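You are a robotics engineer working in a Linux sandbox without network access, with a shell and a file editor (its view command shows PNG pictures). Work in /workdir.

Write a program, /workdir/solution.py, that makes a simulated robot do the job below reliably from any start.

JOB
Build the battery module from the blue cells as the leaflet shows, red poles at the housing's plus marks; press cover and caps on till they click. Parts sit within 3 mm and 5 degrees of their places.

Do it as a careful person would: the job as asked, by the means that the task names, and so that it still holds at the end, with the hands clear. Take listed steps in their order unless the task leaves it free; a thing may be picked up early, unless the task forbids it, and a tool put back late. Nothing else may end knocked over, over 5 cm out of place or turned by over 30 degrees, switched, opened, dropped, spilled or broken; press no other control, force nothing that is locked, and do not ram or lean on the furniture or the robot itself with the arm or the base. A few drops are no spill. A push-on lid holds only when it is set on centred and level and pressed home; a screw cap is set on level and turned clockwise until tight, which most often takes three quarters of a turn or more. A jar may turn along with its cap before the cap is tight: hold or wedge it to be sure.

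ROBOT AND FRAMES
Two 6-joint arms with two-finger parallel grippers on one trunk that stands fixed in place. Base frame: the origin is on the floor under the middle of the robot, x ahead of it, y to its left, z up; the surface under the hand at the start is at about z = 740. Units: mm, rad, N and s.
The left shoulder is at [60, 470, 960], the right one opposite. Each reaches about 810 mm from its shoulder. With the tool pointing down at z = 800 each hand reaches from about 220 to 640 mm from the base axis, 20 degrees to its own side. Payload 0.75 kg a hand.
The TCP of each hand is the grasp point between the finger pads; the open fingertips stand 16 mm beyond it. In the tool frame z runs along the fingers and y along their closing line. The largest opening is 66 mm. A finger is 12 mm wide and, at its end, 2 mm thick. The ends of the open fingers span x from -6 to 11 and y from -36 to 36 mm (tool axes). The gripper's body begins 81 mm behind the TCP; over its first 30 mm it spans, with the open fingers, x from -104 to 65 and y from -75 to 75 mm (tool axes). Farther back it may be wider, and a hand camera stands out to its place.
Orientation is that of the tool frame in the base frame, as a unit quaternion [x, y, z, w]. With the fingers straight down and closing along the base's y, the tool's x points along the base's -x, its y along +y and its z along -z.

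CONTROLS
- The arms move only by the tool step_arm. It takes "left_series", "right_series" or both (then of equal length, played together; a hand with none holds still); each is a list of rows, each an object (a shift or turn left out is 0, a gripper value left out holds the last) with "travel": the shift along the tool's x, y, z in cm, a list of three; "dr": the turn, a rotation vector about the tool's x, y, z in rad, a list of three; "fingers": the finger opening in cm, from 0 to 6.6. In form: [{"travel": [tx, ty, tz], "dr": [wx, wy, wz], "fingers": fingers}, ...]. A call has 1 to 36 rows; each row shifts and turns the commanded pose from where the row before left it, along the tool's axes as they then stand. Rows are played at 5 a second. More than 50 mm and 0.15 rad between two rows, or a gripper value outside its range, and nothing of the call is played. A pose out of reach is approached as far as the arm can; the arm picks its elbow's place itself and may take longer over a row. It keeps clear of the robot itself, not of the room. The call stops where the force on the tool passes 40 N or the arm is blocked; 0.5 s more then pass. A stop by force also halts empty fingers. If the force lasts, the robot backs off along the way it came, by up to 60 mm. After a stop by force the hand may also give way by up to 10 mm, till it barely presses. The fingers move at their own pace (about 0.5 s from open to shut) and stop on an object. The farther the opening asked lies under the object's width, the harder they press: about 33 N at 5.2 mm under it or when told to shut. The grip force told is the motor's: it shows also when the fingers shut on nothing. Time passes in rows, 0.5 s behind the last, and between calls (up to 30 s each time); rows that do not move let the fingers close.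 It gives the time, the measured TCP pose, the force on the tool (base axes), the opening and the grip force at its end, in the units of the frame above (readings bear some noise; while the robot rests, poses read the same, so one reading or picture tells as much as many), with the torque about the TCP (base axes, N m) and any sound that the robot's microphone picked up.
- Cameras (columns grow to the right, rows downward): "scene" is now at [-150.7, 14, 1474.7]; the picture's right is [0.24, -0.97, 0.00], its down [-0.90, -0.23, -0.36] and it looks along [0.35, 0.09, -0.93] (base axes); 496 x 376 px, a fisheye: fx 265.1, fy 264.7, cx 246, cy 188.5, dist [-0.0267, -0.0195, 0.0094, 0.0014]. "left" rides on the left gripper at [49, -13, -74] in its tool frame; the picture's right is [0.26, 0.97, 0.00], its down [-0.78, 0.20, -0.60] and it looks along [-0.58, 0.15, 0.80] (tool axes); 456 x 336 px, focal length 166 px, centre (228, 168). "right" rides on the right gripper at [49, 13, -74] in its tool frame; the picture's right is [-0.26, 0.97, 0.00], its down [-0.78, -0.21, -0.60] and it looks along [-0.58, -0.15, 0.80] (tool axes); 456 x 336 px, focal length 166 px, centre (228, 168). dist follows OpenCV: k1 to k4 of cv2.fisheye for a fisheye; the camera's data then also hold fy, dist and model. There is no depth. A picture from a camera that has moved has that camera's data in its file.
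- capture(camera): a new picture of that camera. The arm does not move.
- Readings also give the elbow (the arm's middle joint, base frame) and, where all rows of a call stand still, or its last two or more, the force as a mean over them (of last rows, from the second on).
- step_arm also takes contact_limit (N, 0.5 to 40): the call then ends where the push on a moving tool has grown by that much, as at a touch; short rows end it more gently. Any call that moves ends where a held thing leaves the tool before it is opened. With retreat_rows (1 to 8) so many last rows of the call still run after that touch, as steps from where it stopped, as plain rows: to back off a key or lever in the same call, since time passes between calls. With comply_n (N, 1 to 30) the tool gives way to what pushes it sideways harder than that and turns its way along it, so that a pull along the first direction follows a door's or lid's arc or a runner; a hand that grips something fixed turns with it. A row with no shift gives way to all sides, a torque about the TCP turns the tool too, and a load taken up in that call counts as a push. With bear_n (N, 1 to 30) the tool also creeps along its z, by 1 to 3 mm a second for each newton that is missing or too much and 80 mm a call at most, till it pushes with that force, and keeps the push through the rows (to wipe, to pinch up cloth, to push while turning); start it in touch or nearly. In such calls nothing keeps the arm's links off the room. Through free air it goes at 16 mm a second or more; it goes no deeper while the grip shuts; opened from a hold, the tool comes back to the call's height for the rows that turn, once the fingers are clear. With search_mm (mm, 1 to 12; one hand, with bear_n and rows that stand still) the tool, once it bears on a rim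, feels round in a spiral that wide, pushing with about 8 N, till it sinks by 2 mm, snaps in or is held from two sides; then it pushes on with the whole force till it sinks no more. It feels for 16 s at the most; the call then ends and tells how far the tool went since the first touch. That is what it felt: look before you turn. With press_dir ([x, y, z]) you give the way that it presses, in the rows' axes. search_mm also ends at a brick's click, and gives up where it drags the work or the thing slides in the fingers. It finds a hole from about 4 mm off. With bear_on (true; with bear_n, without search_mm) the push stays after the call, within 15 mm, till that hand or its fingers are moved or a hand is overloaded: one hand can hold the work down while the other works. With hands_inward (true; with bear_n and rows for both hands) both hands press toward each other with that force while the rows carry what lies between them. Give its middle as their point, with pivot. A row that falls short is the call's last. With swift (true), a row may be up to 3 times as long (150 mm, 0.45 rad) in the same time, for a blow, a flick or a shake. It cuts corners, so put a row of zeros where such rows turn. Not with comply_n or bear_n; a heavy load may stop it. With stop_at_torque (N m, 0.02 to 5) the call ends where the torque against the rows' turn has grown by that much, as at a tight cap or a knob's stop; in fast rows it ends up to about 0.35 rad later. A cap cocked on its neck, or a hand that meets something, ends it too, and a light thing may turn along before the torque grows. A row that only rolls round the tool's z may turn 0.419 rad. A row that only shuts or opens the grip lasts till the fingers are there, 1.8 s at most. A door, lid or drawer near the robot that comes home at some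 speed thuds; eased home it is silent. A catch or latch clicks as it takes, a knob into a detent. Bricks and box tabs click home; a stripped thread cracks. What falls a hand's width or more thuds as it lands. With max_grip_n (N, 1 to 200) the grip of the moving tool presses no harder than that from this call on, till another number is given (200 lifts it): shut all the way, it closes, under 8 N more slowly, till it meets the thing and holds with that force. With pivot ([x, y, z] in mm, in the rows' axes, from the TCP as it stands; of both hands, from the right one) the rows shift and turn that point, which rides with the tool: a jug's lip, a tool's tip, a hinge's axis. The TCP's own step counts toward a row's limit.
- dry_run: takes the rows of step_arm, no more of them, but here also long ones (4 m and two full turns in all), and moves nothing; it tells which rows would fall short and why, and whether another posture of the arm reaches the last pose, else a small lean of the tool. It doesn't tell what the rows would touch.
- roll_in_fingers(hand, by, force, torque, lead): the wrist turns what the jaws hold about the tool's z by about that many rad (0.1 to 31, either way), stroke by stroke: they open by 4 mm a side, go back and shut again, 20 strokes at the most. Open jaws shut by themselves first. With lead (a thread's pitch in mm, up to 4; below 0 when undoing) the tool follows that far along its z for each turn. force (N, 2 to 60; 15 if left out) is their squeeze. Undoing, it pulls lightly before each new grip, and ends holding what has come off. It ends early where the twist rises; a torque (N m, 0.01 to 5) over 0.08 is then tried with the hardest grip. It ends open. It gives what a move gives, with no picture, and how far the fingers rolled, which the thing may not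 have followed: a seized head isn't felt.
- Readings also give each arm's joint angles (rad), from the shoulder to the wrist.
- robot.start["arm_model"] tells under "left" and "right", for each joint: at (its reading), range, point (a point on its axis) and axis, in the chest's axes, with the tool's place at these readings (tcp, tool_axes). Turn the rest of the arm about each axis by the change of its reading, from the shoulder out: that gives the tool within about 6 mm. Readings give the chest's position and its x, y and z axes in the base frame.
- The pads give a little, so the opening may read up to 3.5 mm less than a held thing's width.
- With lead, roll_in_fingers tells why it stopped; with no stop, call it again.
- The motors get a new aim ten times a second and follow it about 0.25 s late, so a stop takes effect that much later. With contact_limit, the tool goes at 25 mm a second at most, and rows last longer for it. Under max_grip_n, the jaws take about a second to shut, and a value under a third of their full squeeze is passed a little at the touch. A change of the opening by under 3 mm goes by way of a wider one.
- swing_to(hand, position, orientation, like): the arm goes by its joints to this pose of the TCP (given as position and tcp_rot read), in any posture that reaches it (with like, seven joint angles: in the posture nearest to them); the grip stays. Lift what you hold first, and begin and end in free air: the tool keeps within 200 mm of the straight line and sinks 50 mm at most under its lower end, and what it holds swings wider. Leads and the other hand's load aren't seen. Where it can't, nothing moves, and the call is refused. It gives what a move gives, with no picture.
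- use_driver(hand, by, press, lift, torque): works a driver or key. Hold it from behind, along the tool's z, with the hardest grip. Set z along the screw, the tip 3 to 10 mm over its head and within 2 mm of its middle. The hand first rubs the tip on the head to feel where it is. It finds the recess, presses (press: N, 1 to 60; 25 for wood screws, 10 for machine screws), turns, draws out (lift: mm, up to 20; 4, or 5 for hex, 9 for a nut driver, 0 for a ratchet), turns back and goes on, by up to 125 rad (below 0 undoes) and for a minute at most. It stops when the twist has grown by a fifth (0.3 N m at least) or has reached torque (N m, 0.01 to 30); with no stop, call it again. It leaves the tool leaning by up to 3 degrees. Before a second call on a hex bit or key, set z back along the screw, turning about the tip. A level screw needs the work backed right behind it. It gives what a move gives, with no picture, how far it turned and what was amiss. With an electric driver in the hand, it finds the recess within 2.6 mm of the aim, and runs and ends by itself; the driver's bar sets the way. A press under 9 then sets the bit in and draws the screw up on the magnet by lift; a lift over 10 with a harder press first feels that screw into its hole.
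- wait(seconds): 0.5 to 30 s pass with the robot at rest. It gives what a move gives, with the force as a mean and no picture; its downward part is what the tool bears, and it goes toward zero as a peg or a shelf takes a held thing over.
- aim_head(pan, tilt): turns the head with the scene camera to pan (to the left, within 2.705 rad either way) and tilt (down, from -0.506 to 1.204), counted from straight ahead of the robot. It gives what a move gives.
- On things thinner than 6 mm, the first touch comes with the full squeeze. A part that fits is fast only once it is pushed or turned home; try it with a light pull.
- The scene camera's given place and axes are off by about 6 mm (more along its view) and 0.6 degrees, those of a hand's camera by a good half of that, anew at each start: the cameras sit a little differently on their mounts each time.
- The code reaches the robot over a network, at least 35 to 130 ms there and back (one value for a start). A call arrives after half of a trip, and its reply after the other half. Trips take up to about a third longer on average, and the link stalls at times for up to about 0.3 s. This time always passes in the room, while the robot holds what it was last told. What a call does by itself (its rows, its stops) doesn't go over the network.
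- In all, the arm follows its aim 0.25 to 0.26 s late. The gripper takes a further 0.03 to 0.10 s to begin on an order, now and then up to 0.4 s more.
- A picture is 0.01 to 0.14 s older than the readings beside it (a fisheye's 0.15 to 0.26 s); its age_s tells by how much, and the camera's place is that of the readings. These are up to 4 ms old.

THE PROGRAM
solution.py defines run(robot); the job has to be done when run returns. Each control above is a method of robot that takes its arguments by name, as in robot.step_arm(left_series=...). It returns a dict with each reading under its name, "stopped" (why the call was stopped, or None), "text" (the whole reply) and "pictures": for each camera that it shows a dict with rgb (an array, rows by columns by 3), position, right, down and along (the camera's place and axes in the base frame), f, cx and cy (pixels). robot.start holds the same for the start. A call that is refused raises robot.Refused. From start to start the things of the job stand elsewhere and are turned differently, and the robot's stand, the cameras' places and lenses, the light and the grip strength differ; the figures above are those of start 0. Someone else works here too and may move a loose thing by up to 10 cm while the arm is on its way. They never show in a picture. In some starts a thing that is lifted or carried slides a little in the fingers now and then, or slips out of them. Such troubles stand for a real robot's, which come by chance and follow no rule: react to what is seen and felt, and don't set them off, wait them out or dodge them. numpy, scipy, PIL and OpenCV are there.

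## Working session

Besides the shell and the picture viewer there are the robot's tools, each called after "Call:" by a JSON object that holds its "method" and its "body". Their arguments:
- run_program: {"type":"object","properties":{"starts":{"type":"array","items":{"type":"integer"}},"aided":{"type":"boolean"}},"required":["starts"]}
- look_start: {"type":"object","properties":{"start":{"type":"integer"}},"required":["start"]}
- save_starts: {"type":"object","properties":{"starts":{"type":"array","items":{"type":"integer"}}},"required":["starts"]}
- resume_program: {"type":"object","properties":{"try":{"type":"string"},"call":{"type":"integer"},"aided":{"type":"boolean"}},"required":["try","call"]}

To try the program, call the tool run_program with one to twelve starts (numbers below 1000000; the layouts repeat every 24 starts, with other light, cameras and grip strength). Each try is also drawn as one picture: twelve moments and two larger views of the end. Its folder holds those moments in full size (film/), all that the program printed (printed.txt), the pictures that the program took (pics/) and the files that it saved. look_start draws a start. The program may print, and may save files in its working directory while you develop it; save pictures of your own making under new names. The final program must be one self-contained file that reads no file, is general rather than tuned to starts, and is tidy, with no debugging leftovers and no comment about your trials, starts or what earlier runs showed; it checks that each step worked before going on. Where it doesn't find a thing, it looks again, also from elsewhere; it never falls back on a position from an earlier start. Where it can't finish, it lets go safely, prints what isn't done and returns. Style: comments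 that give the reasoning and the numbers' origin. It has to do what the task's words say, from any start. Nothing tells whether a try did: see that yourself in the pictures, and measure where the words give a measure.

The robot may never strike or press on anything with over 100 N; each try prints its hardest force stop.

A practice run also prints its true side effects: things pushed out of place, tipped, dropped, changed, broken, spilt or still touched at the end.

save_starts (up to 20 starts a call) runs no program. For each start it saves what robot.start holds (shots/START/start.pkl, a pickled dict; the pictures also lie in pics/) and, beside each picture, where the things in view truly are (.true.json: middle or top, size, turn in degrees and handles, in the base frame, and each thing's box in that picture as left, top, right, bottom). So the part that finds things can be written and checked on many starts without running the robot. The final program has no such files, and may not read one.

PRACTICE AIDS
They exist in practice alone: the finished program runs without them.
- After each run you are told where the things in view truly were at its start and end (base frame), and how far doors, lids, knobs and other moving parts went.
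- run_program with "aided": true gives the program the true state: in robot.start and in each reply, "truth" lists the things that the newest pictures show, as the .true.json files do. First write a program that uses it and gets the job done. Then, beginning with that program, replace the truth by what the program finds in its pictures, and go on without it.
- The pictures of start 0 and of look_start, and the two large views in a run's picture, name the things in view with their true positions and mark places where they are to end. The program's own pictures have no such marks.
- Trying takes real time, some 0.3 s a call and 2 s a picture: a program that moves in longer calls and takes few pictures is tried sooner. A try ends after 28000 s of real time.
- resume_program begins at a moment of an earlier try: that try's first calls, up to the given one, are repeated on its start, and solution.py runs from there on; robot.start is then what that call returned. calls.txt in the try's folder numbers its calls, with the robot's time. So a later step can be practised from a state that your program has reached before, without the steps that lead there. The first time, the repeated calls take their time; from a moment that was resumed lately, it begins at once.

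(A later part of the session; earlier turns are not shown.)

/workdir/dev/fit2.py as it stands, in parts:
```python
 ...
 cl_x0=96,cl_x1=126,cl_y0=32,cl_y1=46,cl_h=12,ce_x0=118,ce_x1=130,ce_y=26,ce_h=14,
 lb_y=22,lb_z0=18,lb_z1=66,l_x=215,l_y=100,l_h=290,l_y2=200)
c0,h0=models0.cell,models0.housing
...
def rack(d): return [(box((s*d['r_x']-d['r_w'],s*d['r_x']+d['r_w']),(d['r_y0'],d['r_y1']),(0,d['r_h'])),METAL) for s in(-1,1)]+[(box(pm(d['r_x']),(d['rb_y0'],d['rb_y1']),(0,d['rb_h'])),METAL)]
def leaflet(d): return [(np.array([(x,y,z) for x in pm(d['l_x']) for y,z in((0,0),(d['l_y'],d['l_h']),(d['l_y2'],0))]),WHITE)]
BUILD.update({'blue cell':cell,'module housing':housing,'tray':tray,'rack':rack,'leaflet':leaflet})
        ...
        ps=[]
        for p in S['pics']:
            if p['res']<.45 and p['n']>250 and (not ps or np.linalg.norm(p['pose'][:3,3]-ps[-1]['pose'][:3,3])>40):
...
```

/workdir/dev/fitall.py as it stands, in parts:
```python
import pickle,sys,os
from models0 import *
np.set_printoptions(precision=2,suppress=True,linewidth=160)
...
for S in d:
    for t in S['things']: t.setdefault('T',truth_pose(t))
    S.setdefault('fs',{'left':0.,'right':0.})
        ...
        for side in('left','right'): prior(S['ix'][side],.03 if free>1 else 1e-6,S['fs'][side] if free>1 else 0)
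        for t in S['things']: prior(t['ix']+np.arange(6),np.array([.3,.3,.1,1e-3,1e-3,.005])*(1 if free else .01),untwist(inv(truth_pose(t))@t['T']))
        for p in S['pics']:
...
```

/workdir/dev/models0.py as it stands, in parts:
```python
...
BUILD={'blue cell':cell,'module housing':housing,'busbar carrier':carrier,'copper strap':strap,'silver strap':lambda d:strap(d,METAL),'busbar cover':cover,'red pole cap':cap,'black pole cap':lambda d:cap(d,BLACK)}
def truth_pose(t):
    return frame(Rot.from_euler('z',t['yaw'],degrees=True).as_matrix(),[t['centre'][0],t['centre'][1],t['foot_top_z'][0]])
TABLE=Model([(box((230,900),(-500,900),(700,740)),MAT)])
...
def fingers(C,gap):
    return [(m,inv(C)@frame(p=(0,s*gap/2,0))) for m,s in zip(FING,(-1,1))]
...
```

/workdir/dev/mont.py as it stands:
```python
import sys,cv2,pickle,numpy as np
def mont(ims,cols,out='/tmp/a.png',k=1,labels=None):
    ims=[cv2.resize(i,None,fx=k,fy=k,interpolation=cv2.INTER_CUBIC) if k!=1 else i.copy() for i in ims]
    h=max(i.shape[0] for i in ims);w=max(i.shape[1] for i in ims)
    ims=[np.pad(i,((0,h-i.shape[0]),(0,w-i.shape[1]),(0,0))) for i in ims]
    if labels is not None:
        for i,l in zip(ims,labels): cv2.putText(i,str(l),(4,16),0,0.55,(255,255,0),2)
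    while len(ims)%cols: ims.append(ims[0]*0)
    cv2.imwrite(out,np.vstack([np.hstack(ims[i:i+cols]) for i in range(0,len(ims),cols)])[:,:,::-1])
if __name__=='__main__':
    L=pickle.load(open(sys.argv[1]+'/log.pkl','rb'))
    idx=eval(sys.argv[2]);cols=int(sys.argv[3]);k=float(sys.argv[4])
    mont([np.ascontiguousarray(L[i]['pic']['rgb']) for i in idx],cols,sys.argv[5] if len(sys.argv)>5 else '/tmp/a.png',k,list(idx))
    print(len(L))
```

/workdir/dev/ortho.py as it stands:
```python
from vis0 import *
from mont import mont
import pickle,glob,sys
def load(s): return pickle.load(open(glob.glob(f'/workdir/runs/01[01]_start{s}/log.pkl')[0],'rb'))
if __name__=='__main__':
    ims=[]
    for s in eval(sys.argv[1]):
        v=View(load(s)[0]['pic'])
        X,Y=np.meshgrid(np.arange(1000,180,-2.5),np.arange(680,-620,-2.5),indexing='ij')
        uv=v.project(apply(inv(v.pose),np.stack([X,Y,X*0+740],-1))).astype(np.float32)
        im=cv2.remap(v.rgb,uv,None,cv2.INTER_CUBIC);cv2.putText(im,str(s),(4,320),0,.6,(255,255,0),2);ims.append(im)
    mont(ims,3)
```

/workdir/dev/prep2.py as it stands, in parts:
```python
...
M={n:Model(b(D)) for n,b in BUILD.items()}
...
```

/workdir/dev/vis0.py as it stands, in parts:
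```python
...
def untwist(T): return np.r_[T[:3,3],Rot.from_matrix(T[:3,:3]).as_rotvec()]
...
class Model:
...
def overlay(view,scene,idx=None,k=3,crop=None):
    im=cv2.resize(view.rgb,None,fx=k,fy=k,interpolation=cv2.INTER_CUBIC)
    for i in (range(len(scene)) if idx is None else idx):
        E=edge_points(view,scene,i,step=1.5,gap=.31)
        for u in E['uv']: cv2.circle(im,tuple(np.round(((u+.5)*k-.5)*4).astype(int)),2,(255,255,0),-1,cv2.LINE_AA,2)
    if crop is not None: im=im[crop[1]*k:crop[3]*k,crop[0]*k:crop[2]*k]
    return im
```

View /tmp/a.png

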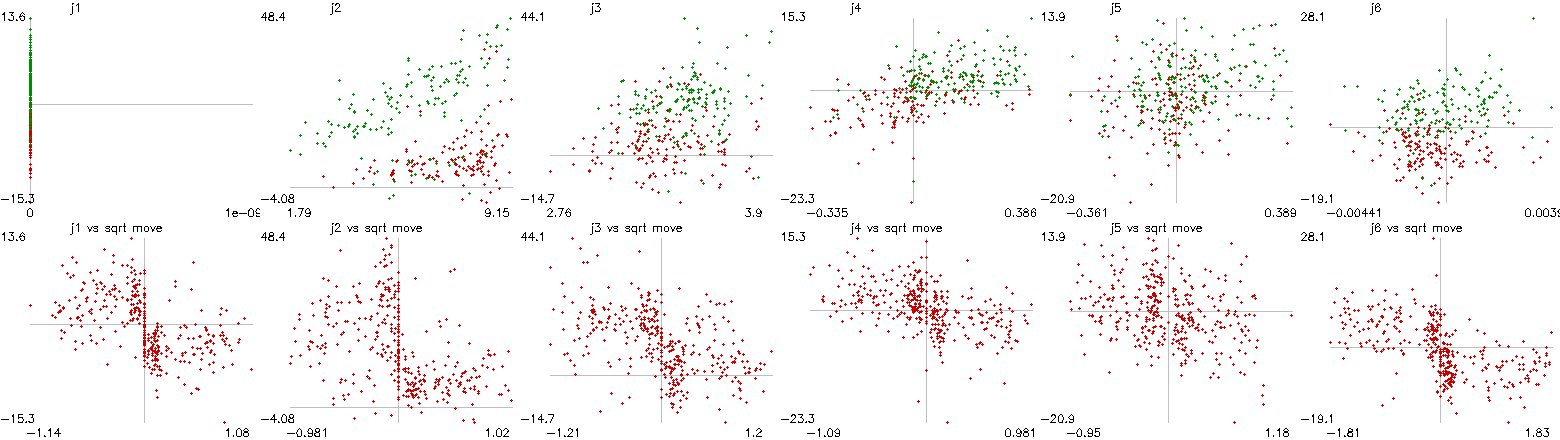

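View /tmp/b.png

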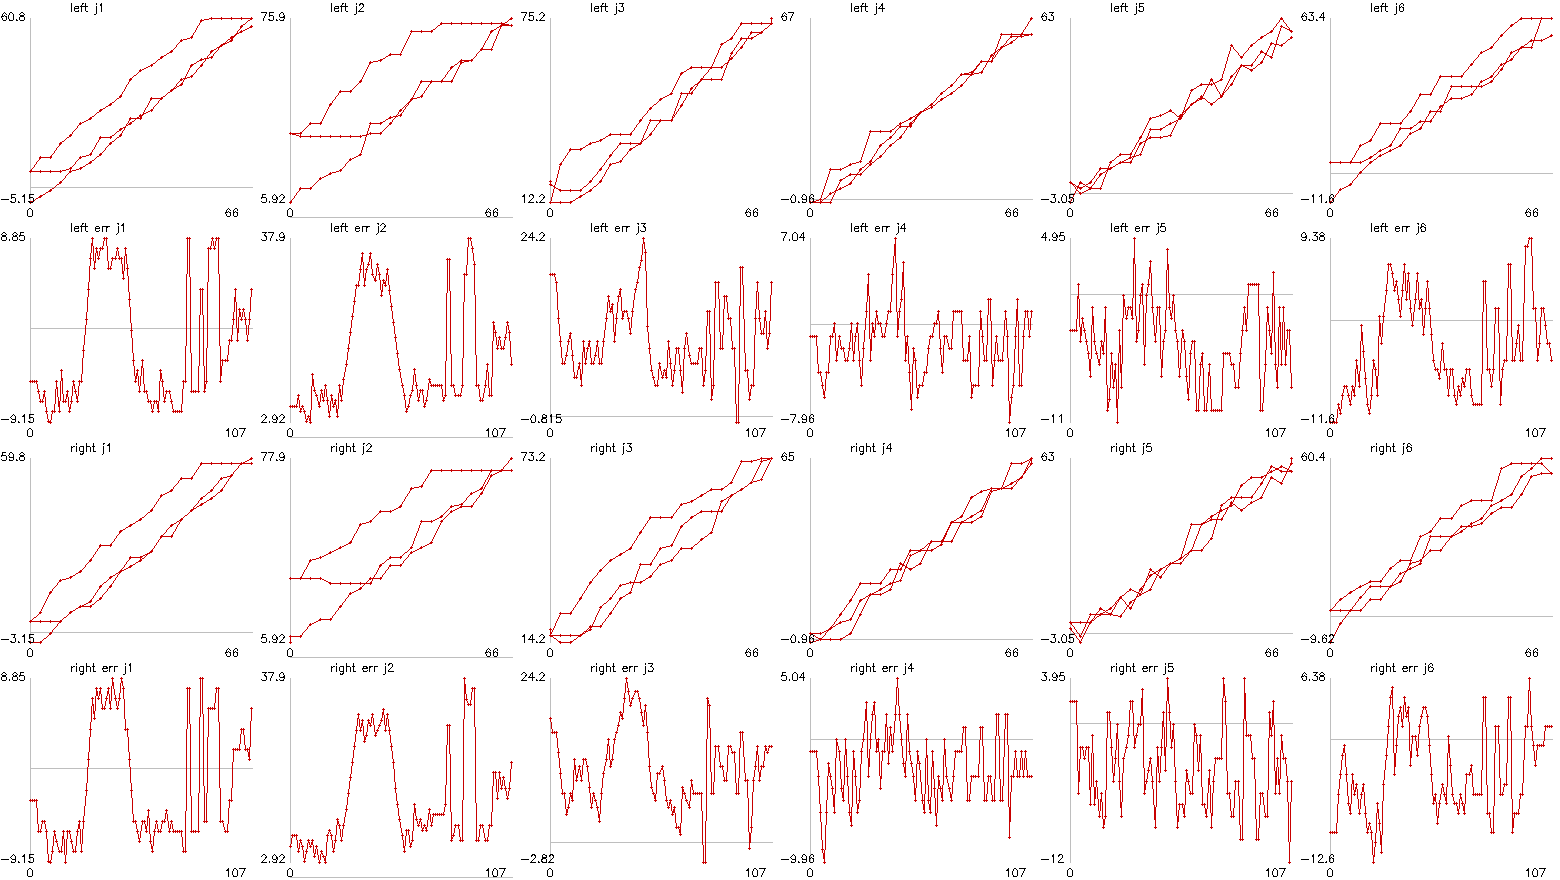

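```bash
cd /workdir/dev
sed -e "s/^from models0 import \*/from fit2 import */" -e "s/untwist(inv(truth_pose(t))@t\['T'\]))/untwist(inv(t['T0'])@t['T']))/" -e "s/np.array(\[.3,.3,.1,1e-3,1e-3,.005\])\*(1 if free else .01)/(np.array([.3,.3,.1,1e-3,1e-3,.005]) if 'centre' in t else np.array([30,30,.1,1e-4,1e-4,.1]))/" -e "s/for t in S\['things'\]: t.setdefault('T',truth_pose(t))/pass/" -e "s/^    for p in S\['pics'\]:$/    for p in []:/" fitall.py > fitall2.py
python3 - <<'E'
import pickle
from fit2 import *
d,D1=pickle.load(open('f2.pkl','rb'))
import json
for S,s in zip(d,(4,14)):
    lf=None
    for l in pickle.load(open(f'../runs/007_start{s}/log.pkl','rb')):
        for t in l['truth']:
            if 'leaf' in t['name']: lf=t
    print(lf)
    T=truth_pose(lf)
    for t in S['things']:
        if t['name']=='leaflet': t['T']=T;t['T0']=T.copy();t['centre']=0
pickle.dump((d,D1),open('f2.pkl','wb'))
E
```

```text
{'name': 'module leaflet', 'centre': [732.0, -48.0, 873.0], 'size': [420.0, 193.0, 265.0], 'yaw': -100.0, 'tilt': 0, 'foot_top_z': [740.0, 1005.0]}
{'name': 'module leaflet', 'centre': [710.0, -20.0, 873.0], 'size': [420.0, 193.0, 265.0], 'yaw': -89.0, 'tilt': 0, 'foot_top_z': [740.0, 1005.0]}
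```

```bash
cd /workdir/dev; export OMP_NUM_THREADS=1
python3 - <<'E'
import re
s=open('fit2.py').read()
s=s.replace("((0,0),(d['l_y'],d['l_h']),(d['l_y2'],0))","((d['l_y0'],0),(d['l_y'],d['l_h']),(d['l_y2'],0))").replace("l_x=215,l_y=100,l_h=290,l_y2=200","l_x=210,l_y0=-96.5,l_y=0,l_h=265,l_y2=96.5")
open('fit2.py','w').write(s)
E
timeout 560 python3 fitall2.py f2.pkl f3.pkl "[(6,1),(5,1),(4,1),(3,1),(3,1),(2,1),(2,1)]" "dict(l_x=210,l_y0=-96.5,l_y=0,l_h=265,l_y2=96.5,lb_y=19,lb_z0=22,lb_z1=62)" | head -12
python3 - <<'E'
from fit2 import *
d,D1=pickle.load(open('f3.pkl','rb'));M={n:Model(b(D1)) for n,b in BUILD.items()};ims=[]
for S in d:
    H=[t for t in S['things'] if 'hous' in t['name']][0]['T']
    for t in S['things']:
        if t['name'] in('tray','rack','leaflet'): print(t['name'],untwist(inv(H)@t['T']))
    for p in S['pics'][::3][:6]:
        v=p['v'];sc=[(M[t['name']],inv(v.pose)@t['T']) for t in S['things']]+[(TABLE,inv(v.pose))]+fingers(p['C'],p['gap'])
        ims.append(overlay(v,sc,range(len(sc)-3),k=2))
mont(ims,3,k=.62)
E
```

```text
6 {'blue cell': 0.39, 'copper st': 0.42, 'silver st': 0.34, 'black pol': 0.42, 'module ho': 0.42, 'tray': 0.71, 'leaflet': 1.65, 'busbar co': 0.27, 'rack': 1.12, 'red pole ': 0.34, 'busbar ca': 0.26}
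5 {'blue cell': 0.36, 'copper st': 0.39, 'silver st': 0.31, 'black pol': 0.32, 'module ho': 0.42, 'tray': 0.3, 'leaflet': 0.63, 'busbar co': 0.25, 'rack': 0.34, 'red pole ': 0.29, 'busbar ca': 0.19}
4 {'blue cell': 0.35, 'copper st': 0.38, 'silver st': 0.28, 'black pol': 0.3, 'module ho': 0.38, 'tray': 0.29, 'leaflet': 0.5, 'busbar co': 0.25, 'rack': 0.27, 'red pole ': 0.3, 'busbar ca': 0.2}
3 {'blue cell': 0.33, 'copper st': 0.38, 'silver st': 0.28, 'black pol': 0.29, 'module ho': 0.36, 'tray': 0.27, 'leaflet': 0.44, 'busbar co': 0.24, 'rack': 0.27, 'red pole ': 0.3, 'busbar ca': 0.2}
3 {'blue cell': 0.32, 'copper st': 0.37, 'silver st': 0.28, 'black pol': 0.29, 'module ho': 0.35, 'tray': 0.26, 'leaflet': 0.41, 'busbar co': 0.22, 'rack': 0.27, 'red pole ': 0.31, 'busbar ca': 0.19}
2 {'blue cell': 0.32, 'copper st': 0.36, 'silver st': 0.27, 'black pol': 0.29, 'module ho': 0.34, 'tray': 0.25, 'leaflet': 0.38, 'busbar co': 0.22, 'rack': 0.26, 'red pole ': 0.31, 'busbar ca': 0.19}
2 {'blue cell': 0.32, 'copper st': 0.36, 'silver st': 0.27, 'black pol': 0.3, 'module ho': 0.32, 'tray': 0.25, 'leaflet': 0.36, 'busbar co': 0.21, 'rack': 0.26, 'red pole ': 0.3, 'busbar ca': 0.19}
pitch=29.91 cell_h=89.39 cell_x=12.48 cell_y=28.11 pole_y=16.01 pad_x=12.13 pad_y0=4.20 pad_y1=28.00 pad_h=0.50 col_r=5.51 col_h=5.64 stud_r=2.36 cell_top=100.52 side_x=8.57 side_z0=67.60? side_z1=85.56? h_x=118.54 h_y=32.28 wall=2.47 wall_h=48.83 blk_x=90.02 blk_y=29.86 blk_x1=118.60 h_top=93.87 div_t=0.56 div_h=49.24? floor=4.00? mark_r=12.27 mark_z=29.71? mark_p=29.97 pl_x=139.90 pl_y=53.94 c_x=119.20 c_y=29.19 c_t=2.17? hole_r=7.00 cs_x=105.58? cs_y=15.90? cm_r=10.49 cm_x=105.58? cm_y=13.96? cc_r=6.85 cc_h=0.37? c_top=16.28? cs_r=1.71? peg_x=74.92? peg_r=2.37? peg_h=7.96? ch_p=30.21 ch_y=16.12 s_x=22.41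 s_y=6.38 s_t=1.97 s_hx=14.95 s_hr=3.24 s_bx=4.06? s_top=10.05 s_bx2=4.53 v_x=83.18 v_y=29.12 v_h=15.96 v_t=3.59? tr_x=40.14 tr_w=17.35? tr_a=18.23 tr_b=12.76? cap_r=7.76 cap_h=19.17? t_x=114.29 t_y=114.32 t_h=6.19? pk_x=85.06 pk_y=70.02 pk_ox=17.06 pk_oy=33.07 pk_w=3.15 pk_h=25.49 r_x=90.04 r_w=4.74 r_y0=-39.24? r_y1=40.14? r_h=10.37 rb_y0=36.72? rb_y1=40.42? rb_h=3.16? cl_x0=94.30 cl_x1=118.08 cl_y0=33.71 cl_y1=46.37 cl_h=17.04 ce_x0=118.00? ce_x1=132.28 ce_y=24.60 ce_h=16.55? lb_y=22.23 lb_z0=33.71? lb_z1=64.66 l_x=209.68 l_y0=-93.19? l_y=13.06? l_h=262.34? l_y2=95.48?
{'left': -0.0, 'right': 0.0}
{'left': 0.0, 'right': 0.0}
tray [-304.86  -19.87   -6.09    0.     -0.      0.  ]
rack [299.76  94.71  -5.79   0.    -0.    -0.  ]
leaflet [ 48.53 296.79  -5.83   0.     0.    -0.17]
tray [-305.42  -20.15   -6.03   -0.     -0.      0.  ]
rack [299.93  94.82  -5.68  -0.    -0.     0.  ]
leaflet [ 20.11 275.15  -5.82  -0.    -0.     0.02]
```

View /tmp/a.png

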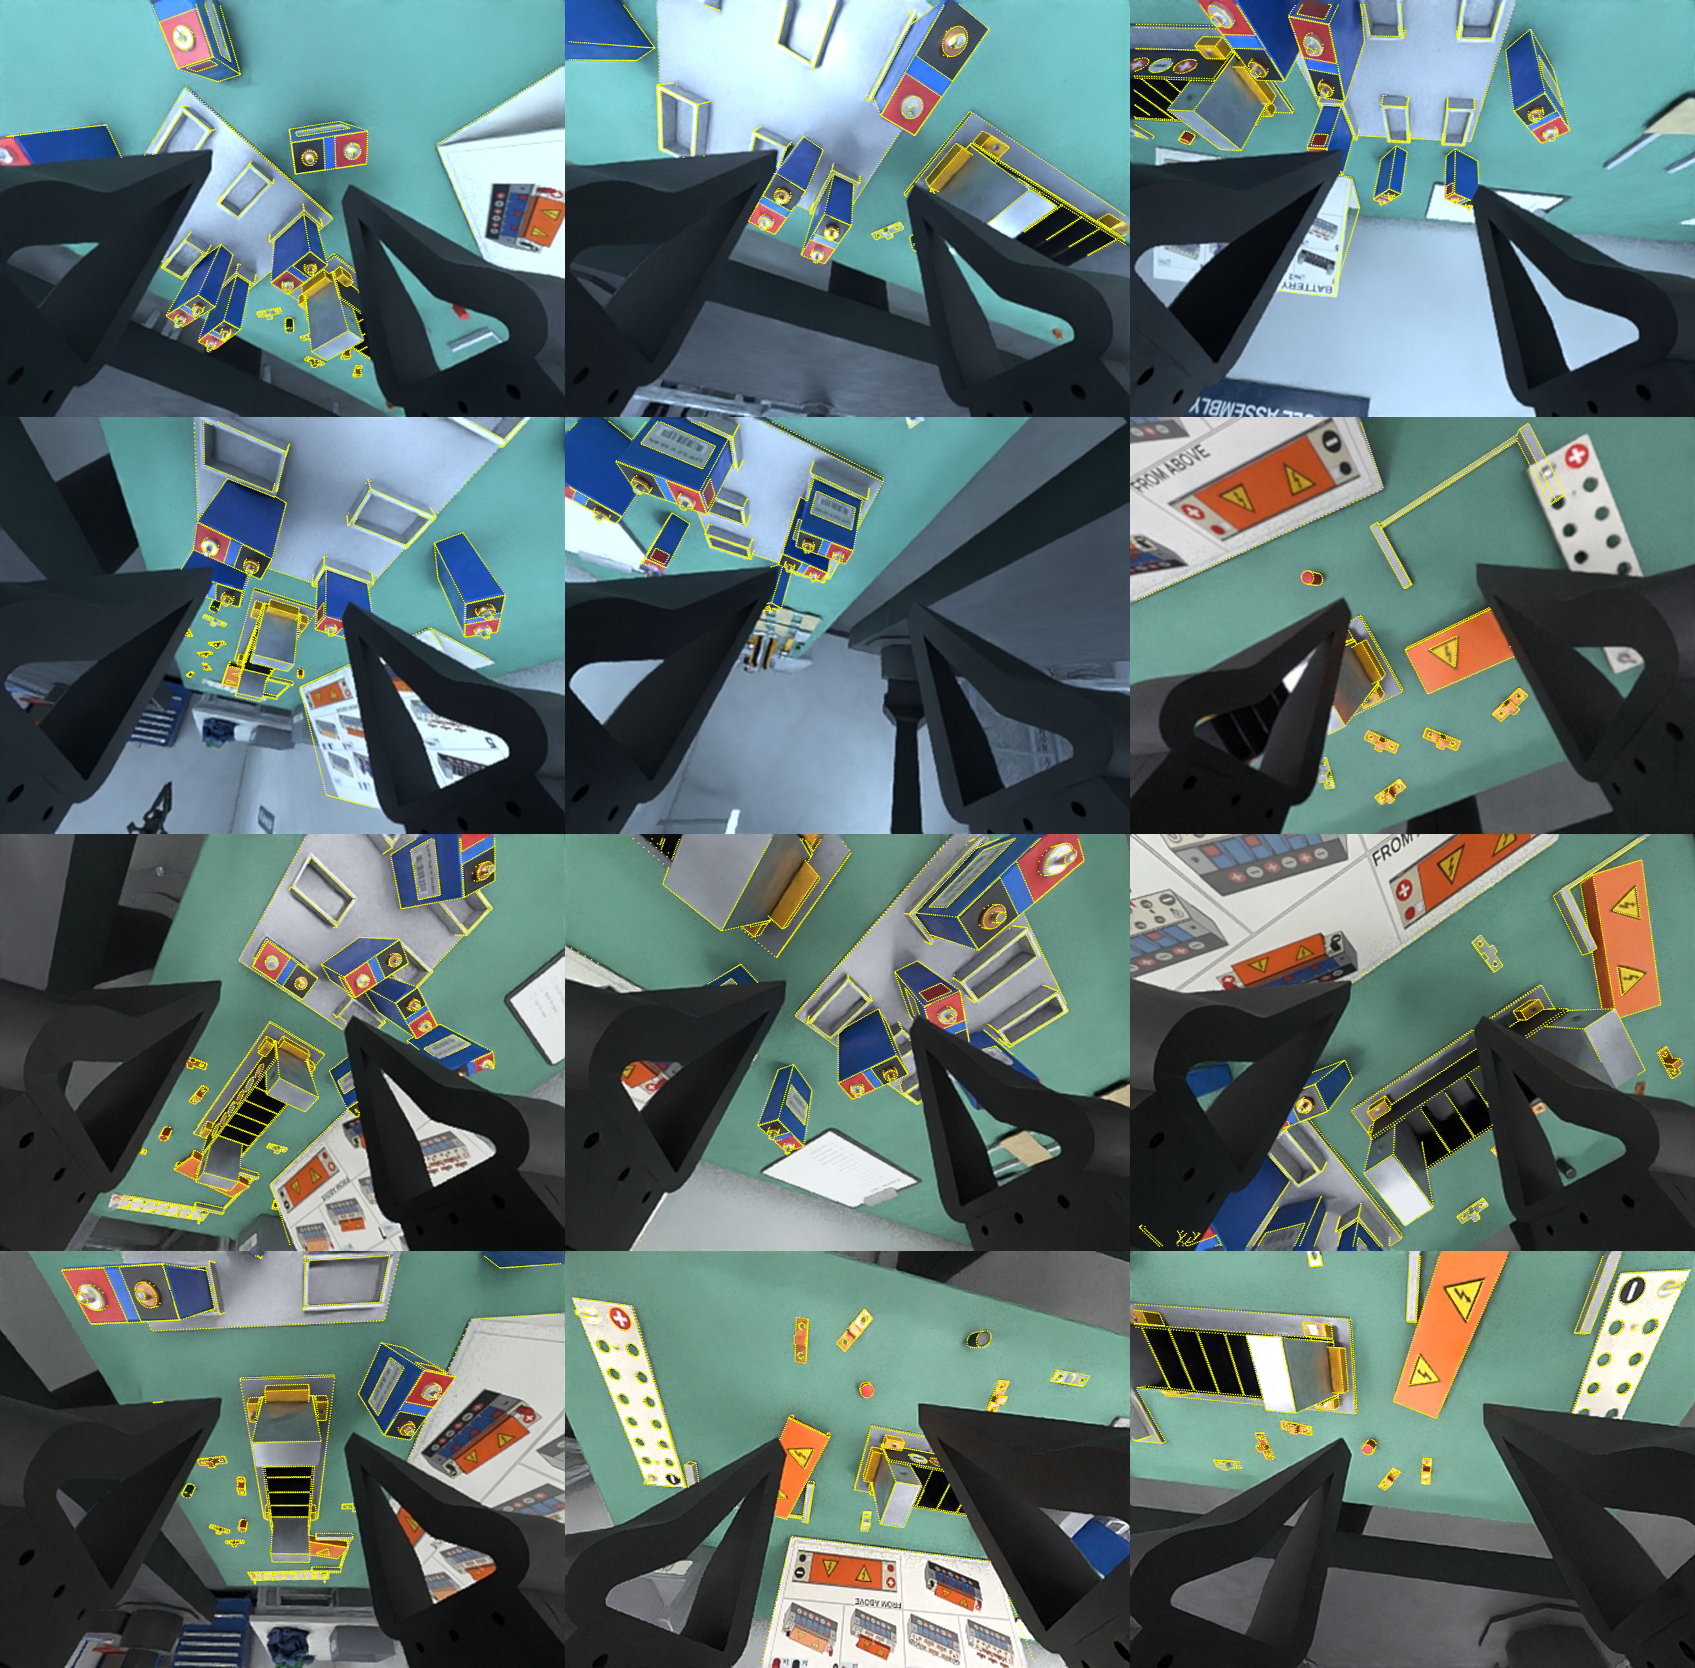

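```bash
cd /workdir/dev
rm -f fit1.pkl.bak prep.pkl f2.pkl; cat col1.py col3.py col4.py plot.py
```

```text
from prep2 import *
import glob
from ortho import load
for side in('left','right'):
    X=[]
    for s in range(48,72):
        for l in load(s):
            if l['cam']==side:
                p,R=pose(l['r'],side);X.append(inv(frame(R,p))@View(l['pic']).read)
    X=np.array(X);print(side,X[:,:3,3].mean(0),X[:,:3,3].std(0),X[:,:3,3].reshape(24,9,3).mean(1).std(0));print(Rot.from_matrix(X[:,:3,:3]).mean().as_matrix().round(4).T.tolist())
    print(Rot.from_matrix(X[:,:3,:3]).mean().as_euler('ZYZ',degrees=True),Rot.from_matrix(X[:,:3,:3]).as_euler('ZYZ',degrees=True).std(0))
print([(l['pic']['f'],l['pic']['cx'],l['pic']['cy']) for s in (48,49,50) for l in load(s)[0:11:5]])
S=pickle.load(open('p2_4.pkl','rb'))
for p in S['pics'][:33:2]:
    v=View(p['pic']);v.pose=p['pose']
    sc=[(M[t['name']],inv(v.pose)@t['T']) for t in S['things']]+[(TABLE,inv(v.pose))]+fingers(p['C'],p['gap'])
    uv=np.stack(np.meshgrid(np.arange(1,v.w,3),np.arange(1,v.h,3)),-1).reshape(-1,2)
    T,P,N,W=cast(sc,v.rays(uv.astype(float)));c=v.rgb[uv[:,1],uv[:,0]].astype(float)
    m=(P==MAT)&(c[:,1]>c[:,0]*1.2)&(c[:,1]>c[:,2]*1.02)&(c[:,1]>60)
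    print(p['i'],'mat',np.percentile(c[m],[10,50,90],axis=0).ravel(),'blue',np.median(c[P==BLUE],0),'fing',np.median(c[P==FINGER],0),'mean',v.rgb.mean().round())
from prep2 import *
from mont import mont
out={}
for s in(4,1,5,8,14,29):
  S=pickle.load(open(f'p2_{s}.pkl','rb'))
  for p in S['pics']:
    if p['res']>.45 or p['n']<250: continue
    v=View(p['pic']);v.pose=p['pose']
    sc=[(M[t['name']],inv(v.pose)@t['T']) for t in S['things']]+[(TABLE,inv(v.pose))]+fingers(p['C'],p['gap']-6)+fingers(p['C'],p['gap']+6)
    uv=np.stack(np.meshgrid(np.arange(1,v.w,2),np.arange(1,v.h,2)),-1).reshape(-1,2)
    T,P,N,W=cast(sc,v.rays(uv.astype(float)));c=v.rgb[uv[:,1],uv[:,0]].astype(float)
    lab=(W*16+P).reshape(v.h//2,-1).astype(np.float32);k=np.ones((3,3));inner=(cv2.dilate(lab,k)==cv2.erode(lab,k)).ravel()
    inner|=np.isin(P,(COPPER,METAL))&(cv2.dilate(lab,k[:2,:2])==cv2.erode(lab,k[:2,:2])).ravel()&(T<220)
    for i,t in enumerate(S['things']):
        if t['tilt']: continue
        for pc in np.unique(P[W==i]): out.setdefault((s,p['side']),{}).setdefault((t['name'],pc),[]).append(c[(W==i)&(P==pc)&inner&(T<350)])
    m=(P==MAT)&(c[:,1]>c[:,0]*1.12)&(c[:,1]>c[:,2]*1.0)&(c[:,1]>50)&(T<350)
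    out[s,p['side']].setdefault(('mat',MAT),[]).append(c[m][::5])
out={k:{a:np.vstack(b) for a,b in d.items()} for k,d in out.items()}
pickle.dump(out,open('colours.pkl','wb'))
from vis0 import *
import pickle
from mont import mont
out=pickle.load(open('colours.pkl','rb'))
keys=sorted({k for d in out.values() for k in d});nm='OTHER,MAT,BLUE,RED,BLACK,METAL,COPPER,CREAM,ORANGE,YELLOW,WHITE,FINGER'.split(',')
for k,d in out.items(): print(k,np.median(d['mat',MAT],0))
ims=[]
for key in keys:
    F=[]
    for k,d in out.items():
        if key in d and len(d[key])>10:
            ref=np.median(np.log(d['mat',MAT]+10),0);c=d[key][np.random.permutation(len(d[key]))[:1500]];F.append(np.c_[np.log(c+10)-ref,c])
    if not F: continue
    F=np.vstack(F);a=F[:,0]-F[:,1]-.4;b=F[:,2]-F[:,1]-.14;L=F[:,:3].mean(1)
    im=np.full((200,400,3),255,np.uint8)
    for o in(0,200): cv2.line(im,(o+70,0),(o+70,200),(200,)*3);cv2.line(im,(o,100),(o+200,100),(200,)*3)
    for x,y in((70+a*70,100-b*70),(270+a*70,100-L*60)): im[y.astype(int).clip(0,199),x.astype(int).clip(0,399)]=F[:,3:]*.85
    cv2.putText(im,key[0]+' '+nm[key[1]],(3,12),0,.45,(0,0,0));ims.append(im)
mont(ims,4)
import numpy as np,cv2
COL=[(200,0,0),(0,140,0),(0,0,220),(200,120,0),(150,0,150),(0,140,140),(90,90,90)]
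def plot(series,title='',w=260,h=220,line=False):
    im=np.full((h,w,3),255,np.uint8)
    X=np.concatenate([s[0] for s in series]);Y=np.concatenate([s[1] for s in series])
    x0,x1,y0,y1=X.min(),X.max()+1e-9,Y.min(),Y.max()+1e-9
    f=lambda x,y:(int(30+(x-x0)/(x1-x0)*(w-38)),int(h-18-(y-y0)/(y1-y0)*(h-36)))
    cv2.line(im,f(x0,0),f(x1,0),(190,190,190));cv2.line(im,f(0,y0),f(0,y1),(190,190,190))
    for k,(x,y) in enumerate(series):
        P=[f(a,b) for a,b in zip(x,y)]
        for p in P: cv2.circle(im,p,1,COL[k%7],-1)
        if line: cv2.polylines(im,[np.array(P)],False,COL[k%7])
    t=lambda s,p:cv2.putText(im,s,p,0,.36,(0,0,0))
    t(title,(70,11));t('%.3g'%y1,(0,20));t('%.3g'%y0,(0,h-18));t('%.3g'%x0,(26,h-4));t('%.3g'%x1,(w-36,h-4))
    return im
```

```bash
cd /workdir/dev; python3 col4.py; python3 - <<'E'
import pickle,numpy as np
from ortho import load
from mont import mont
ims=[]
for s in range(48,72):
    L=load(s);ims+=[L[0]['pic']['rgb'][60:290:2,60:440:2],L[1]['pic']['rgb'][::3,::3],L[10]['pic']['rgb'][::3,::3]]
mont(ims,9,'/tmp/b.png')
E
```

```text
(4, 'left') [ 85. 145. 144.]
(4, 'right') [ 94. 137. 127.]
(1, 'left') [113. 157. 134.]
(1, 'right') [ 95. 131. 110.]
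(5, 'left') [101. 137. 121.]
(5, 'right') [ 90. 129. 111.]
(8, 'left') [121. 159. 139.]
(8, 'right') [104. 143. 126.]
(14, 'left') [ 99. 143. 128.]
(14, 'right') [110. 156. 138.]
(29, 'left') [119. 173. 162.]
(29, 'right') [103. 150. 136.]
```

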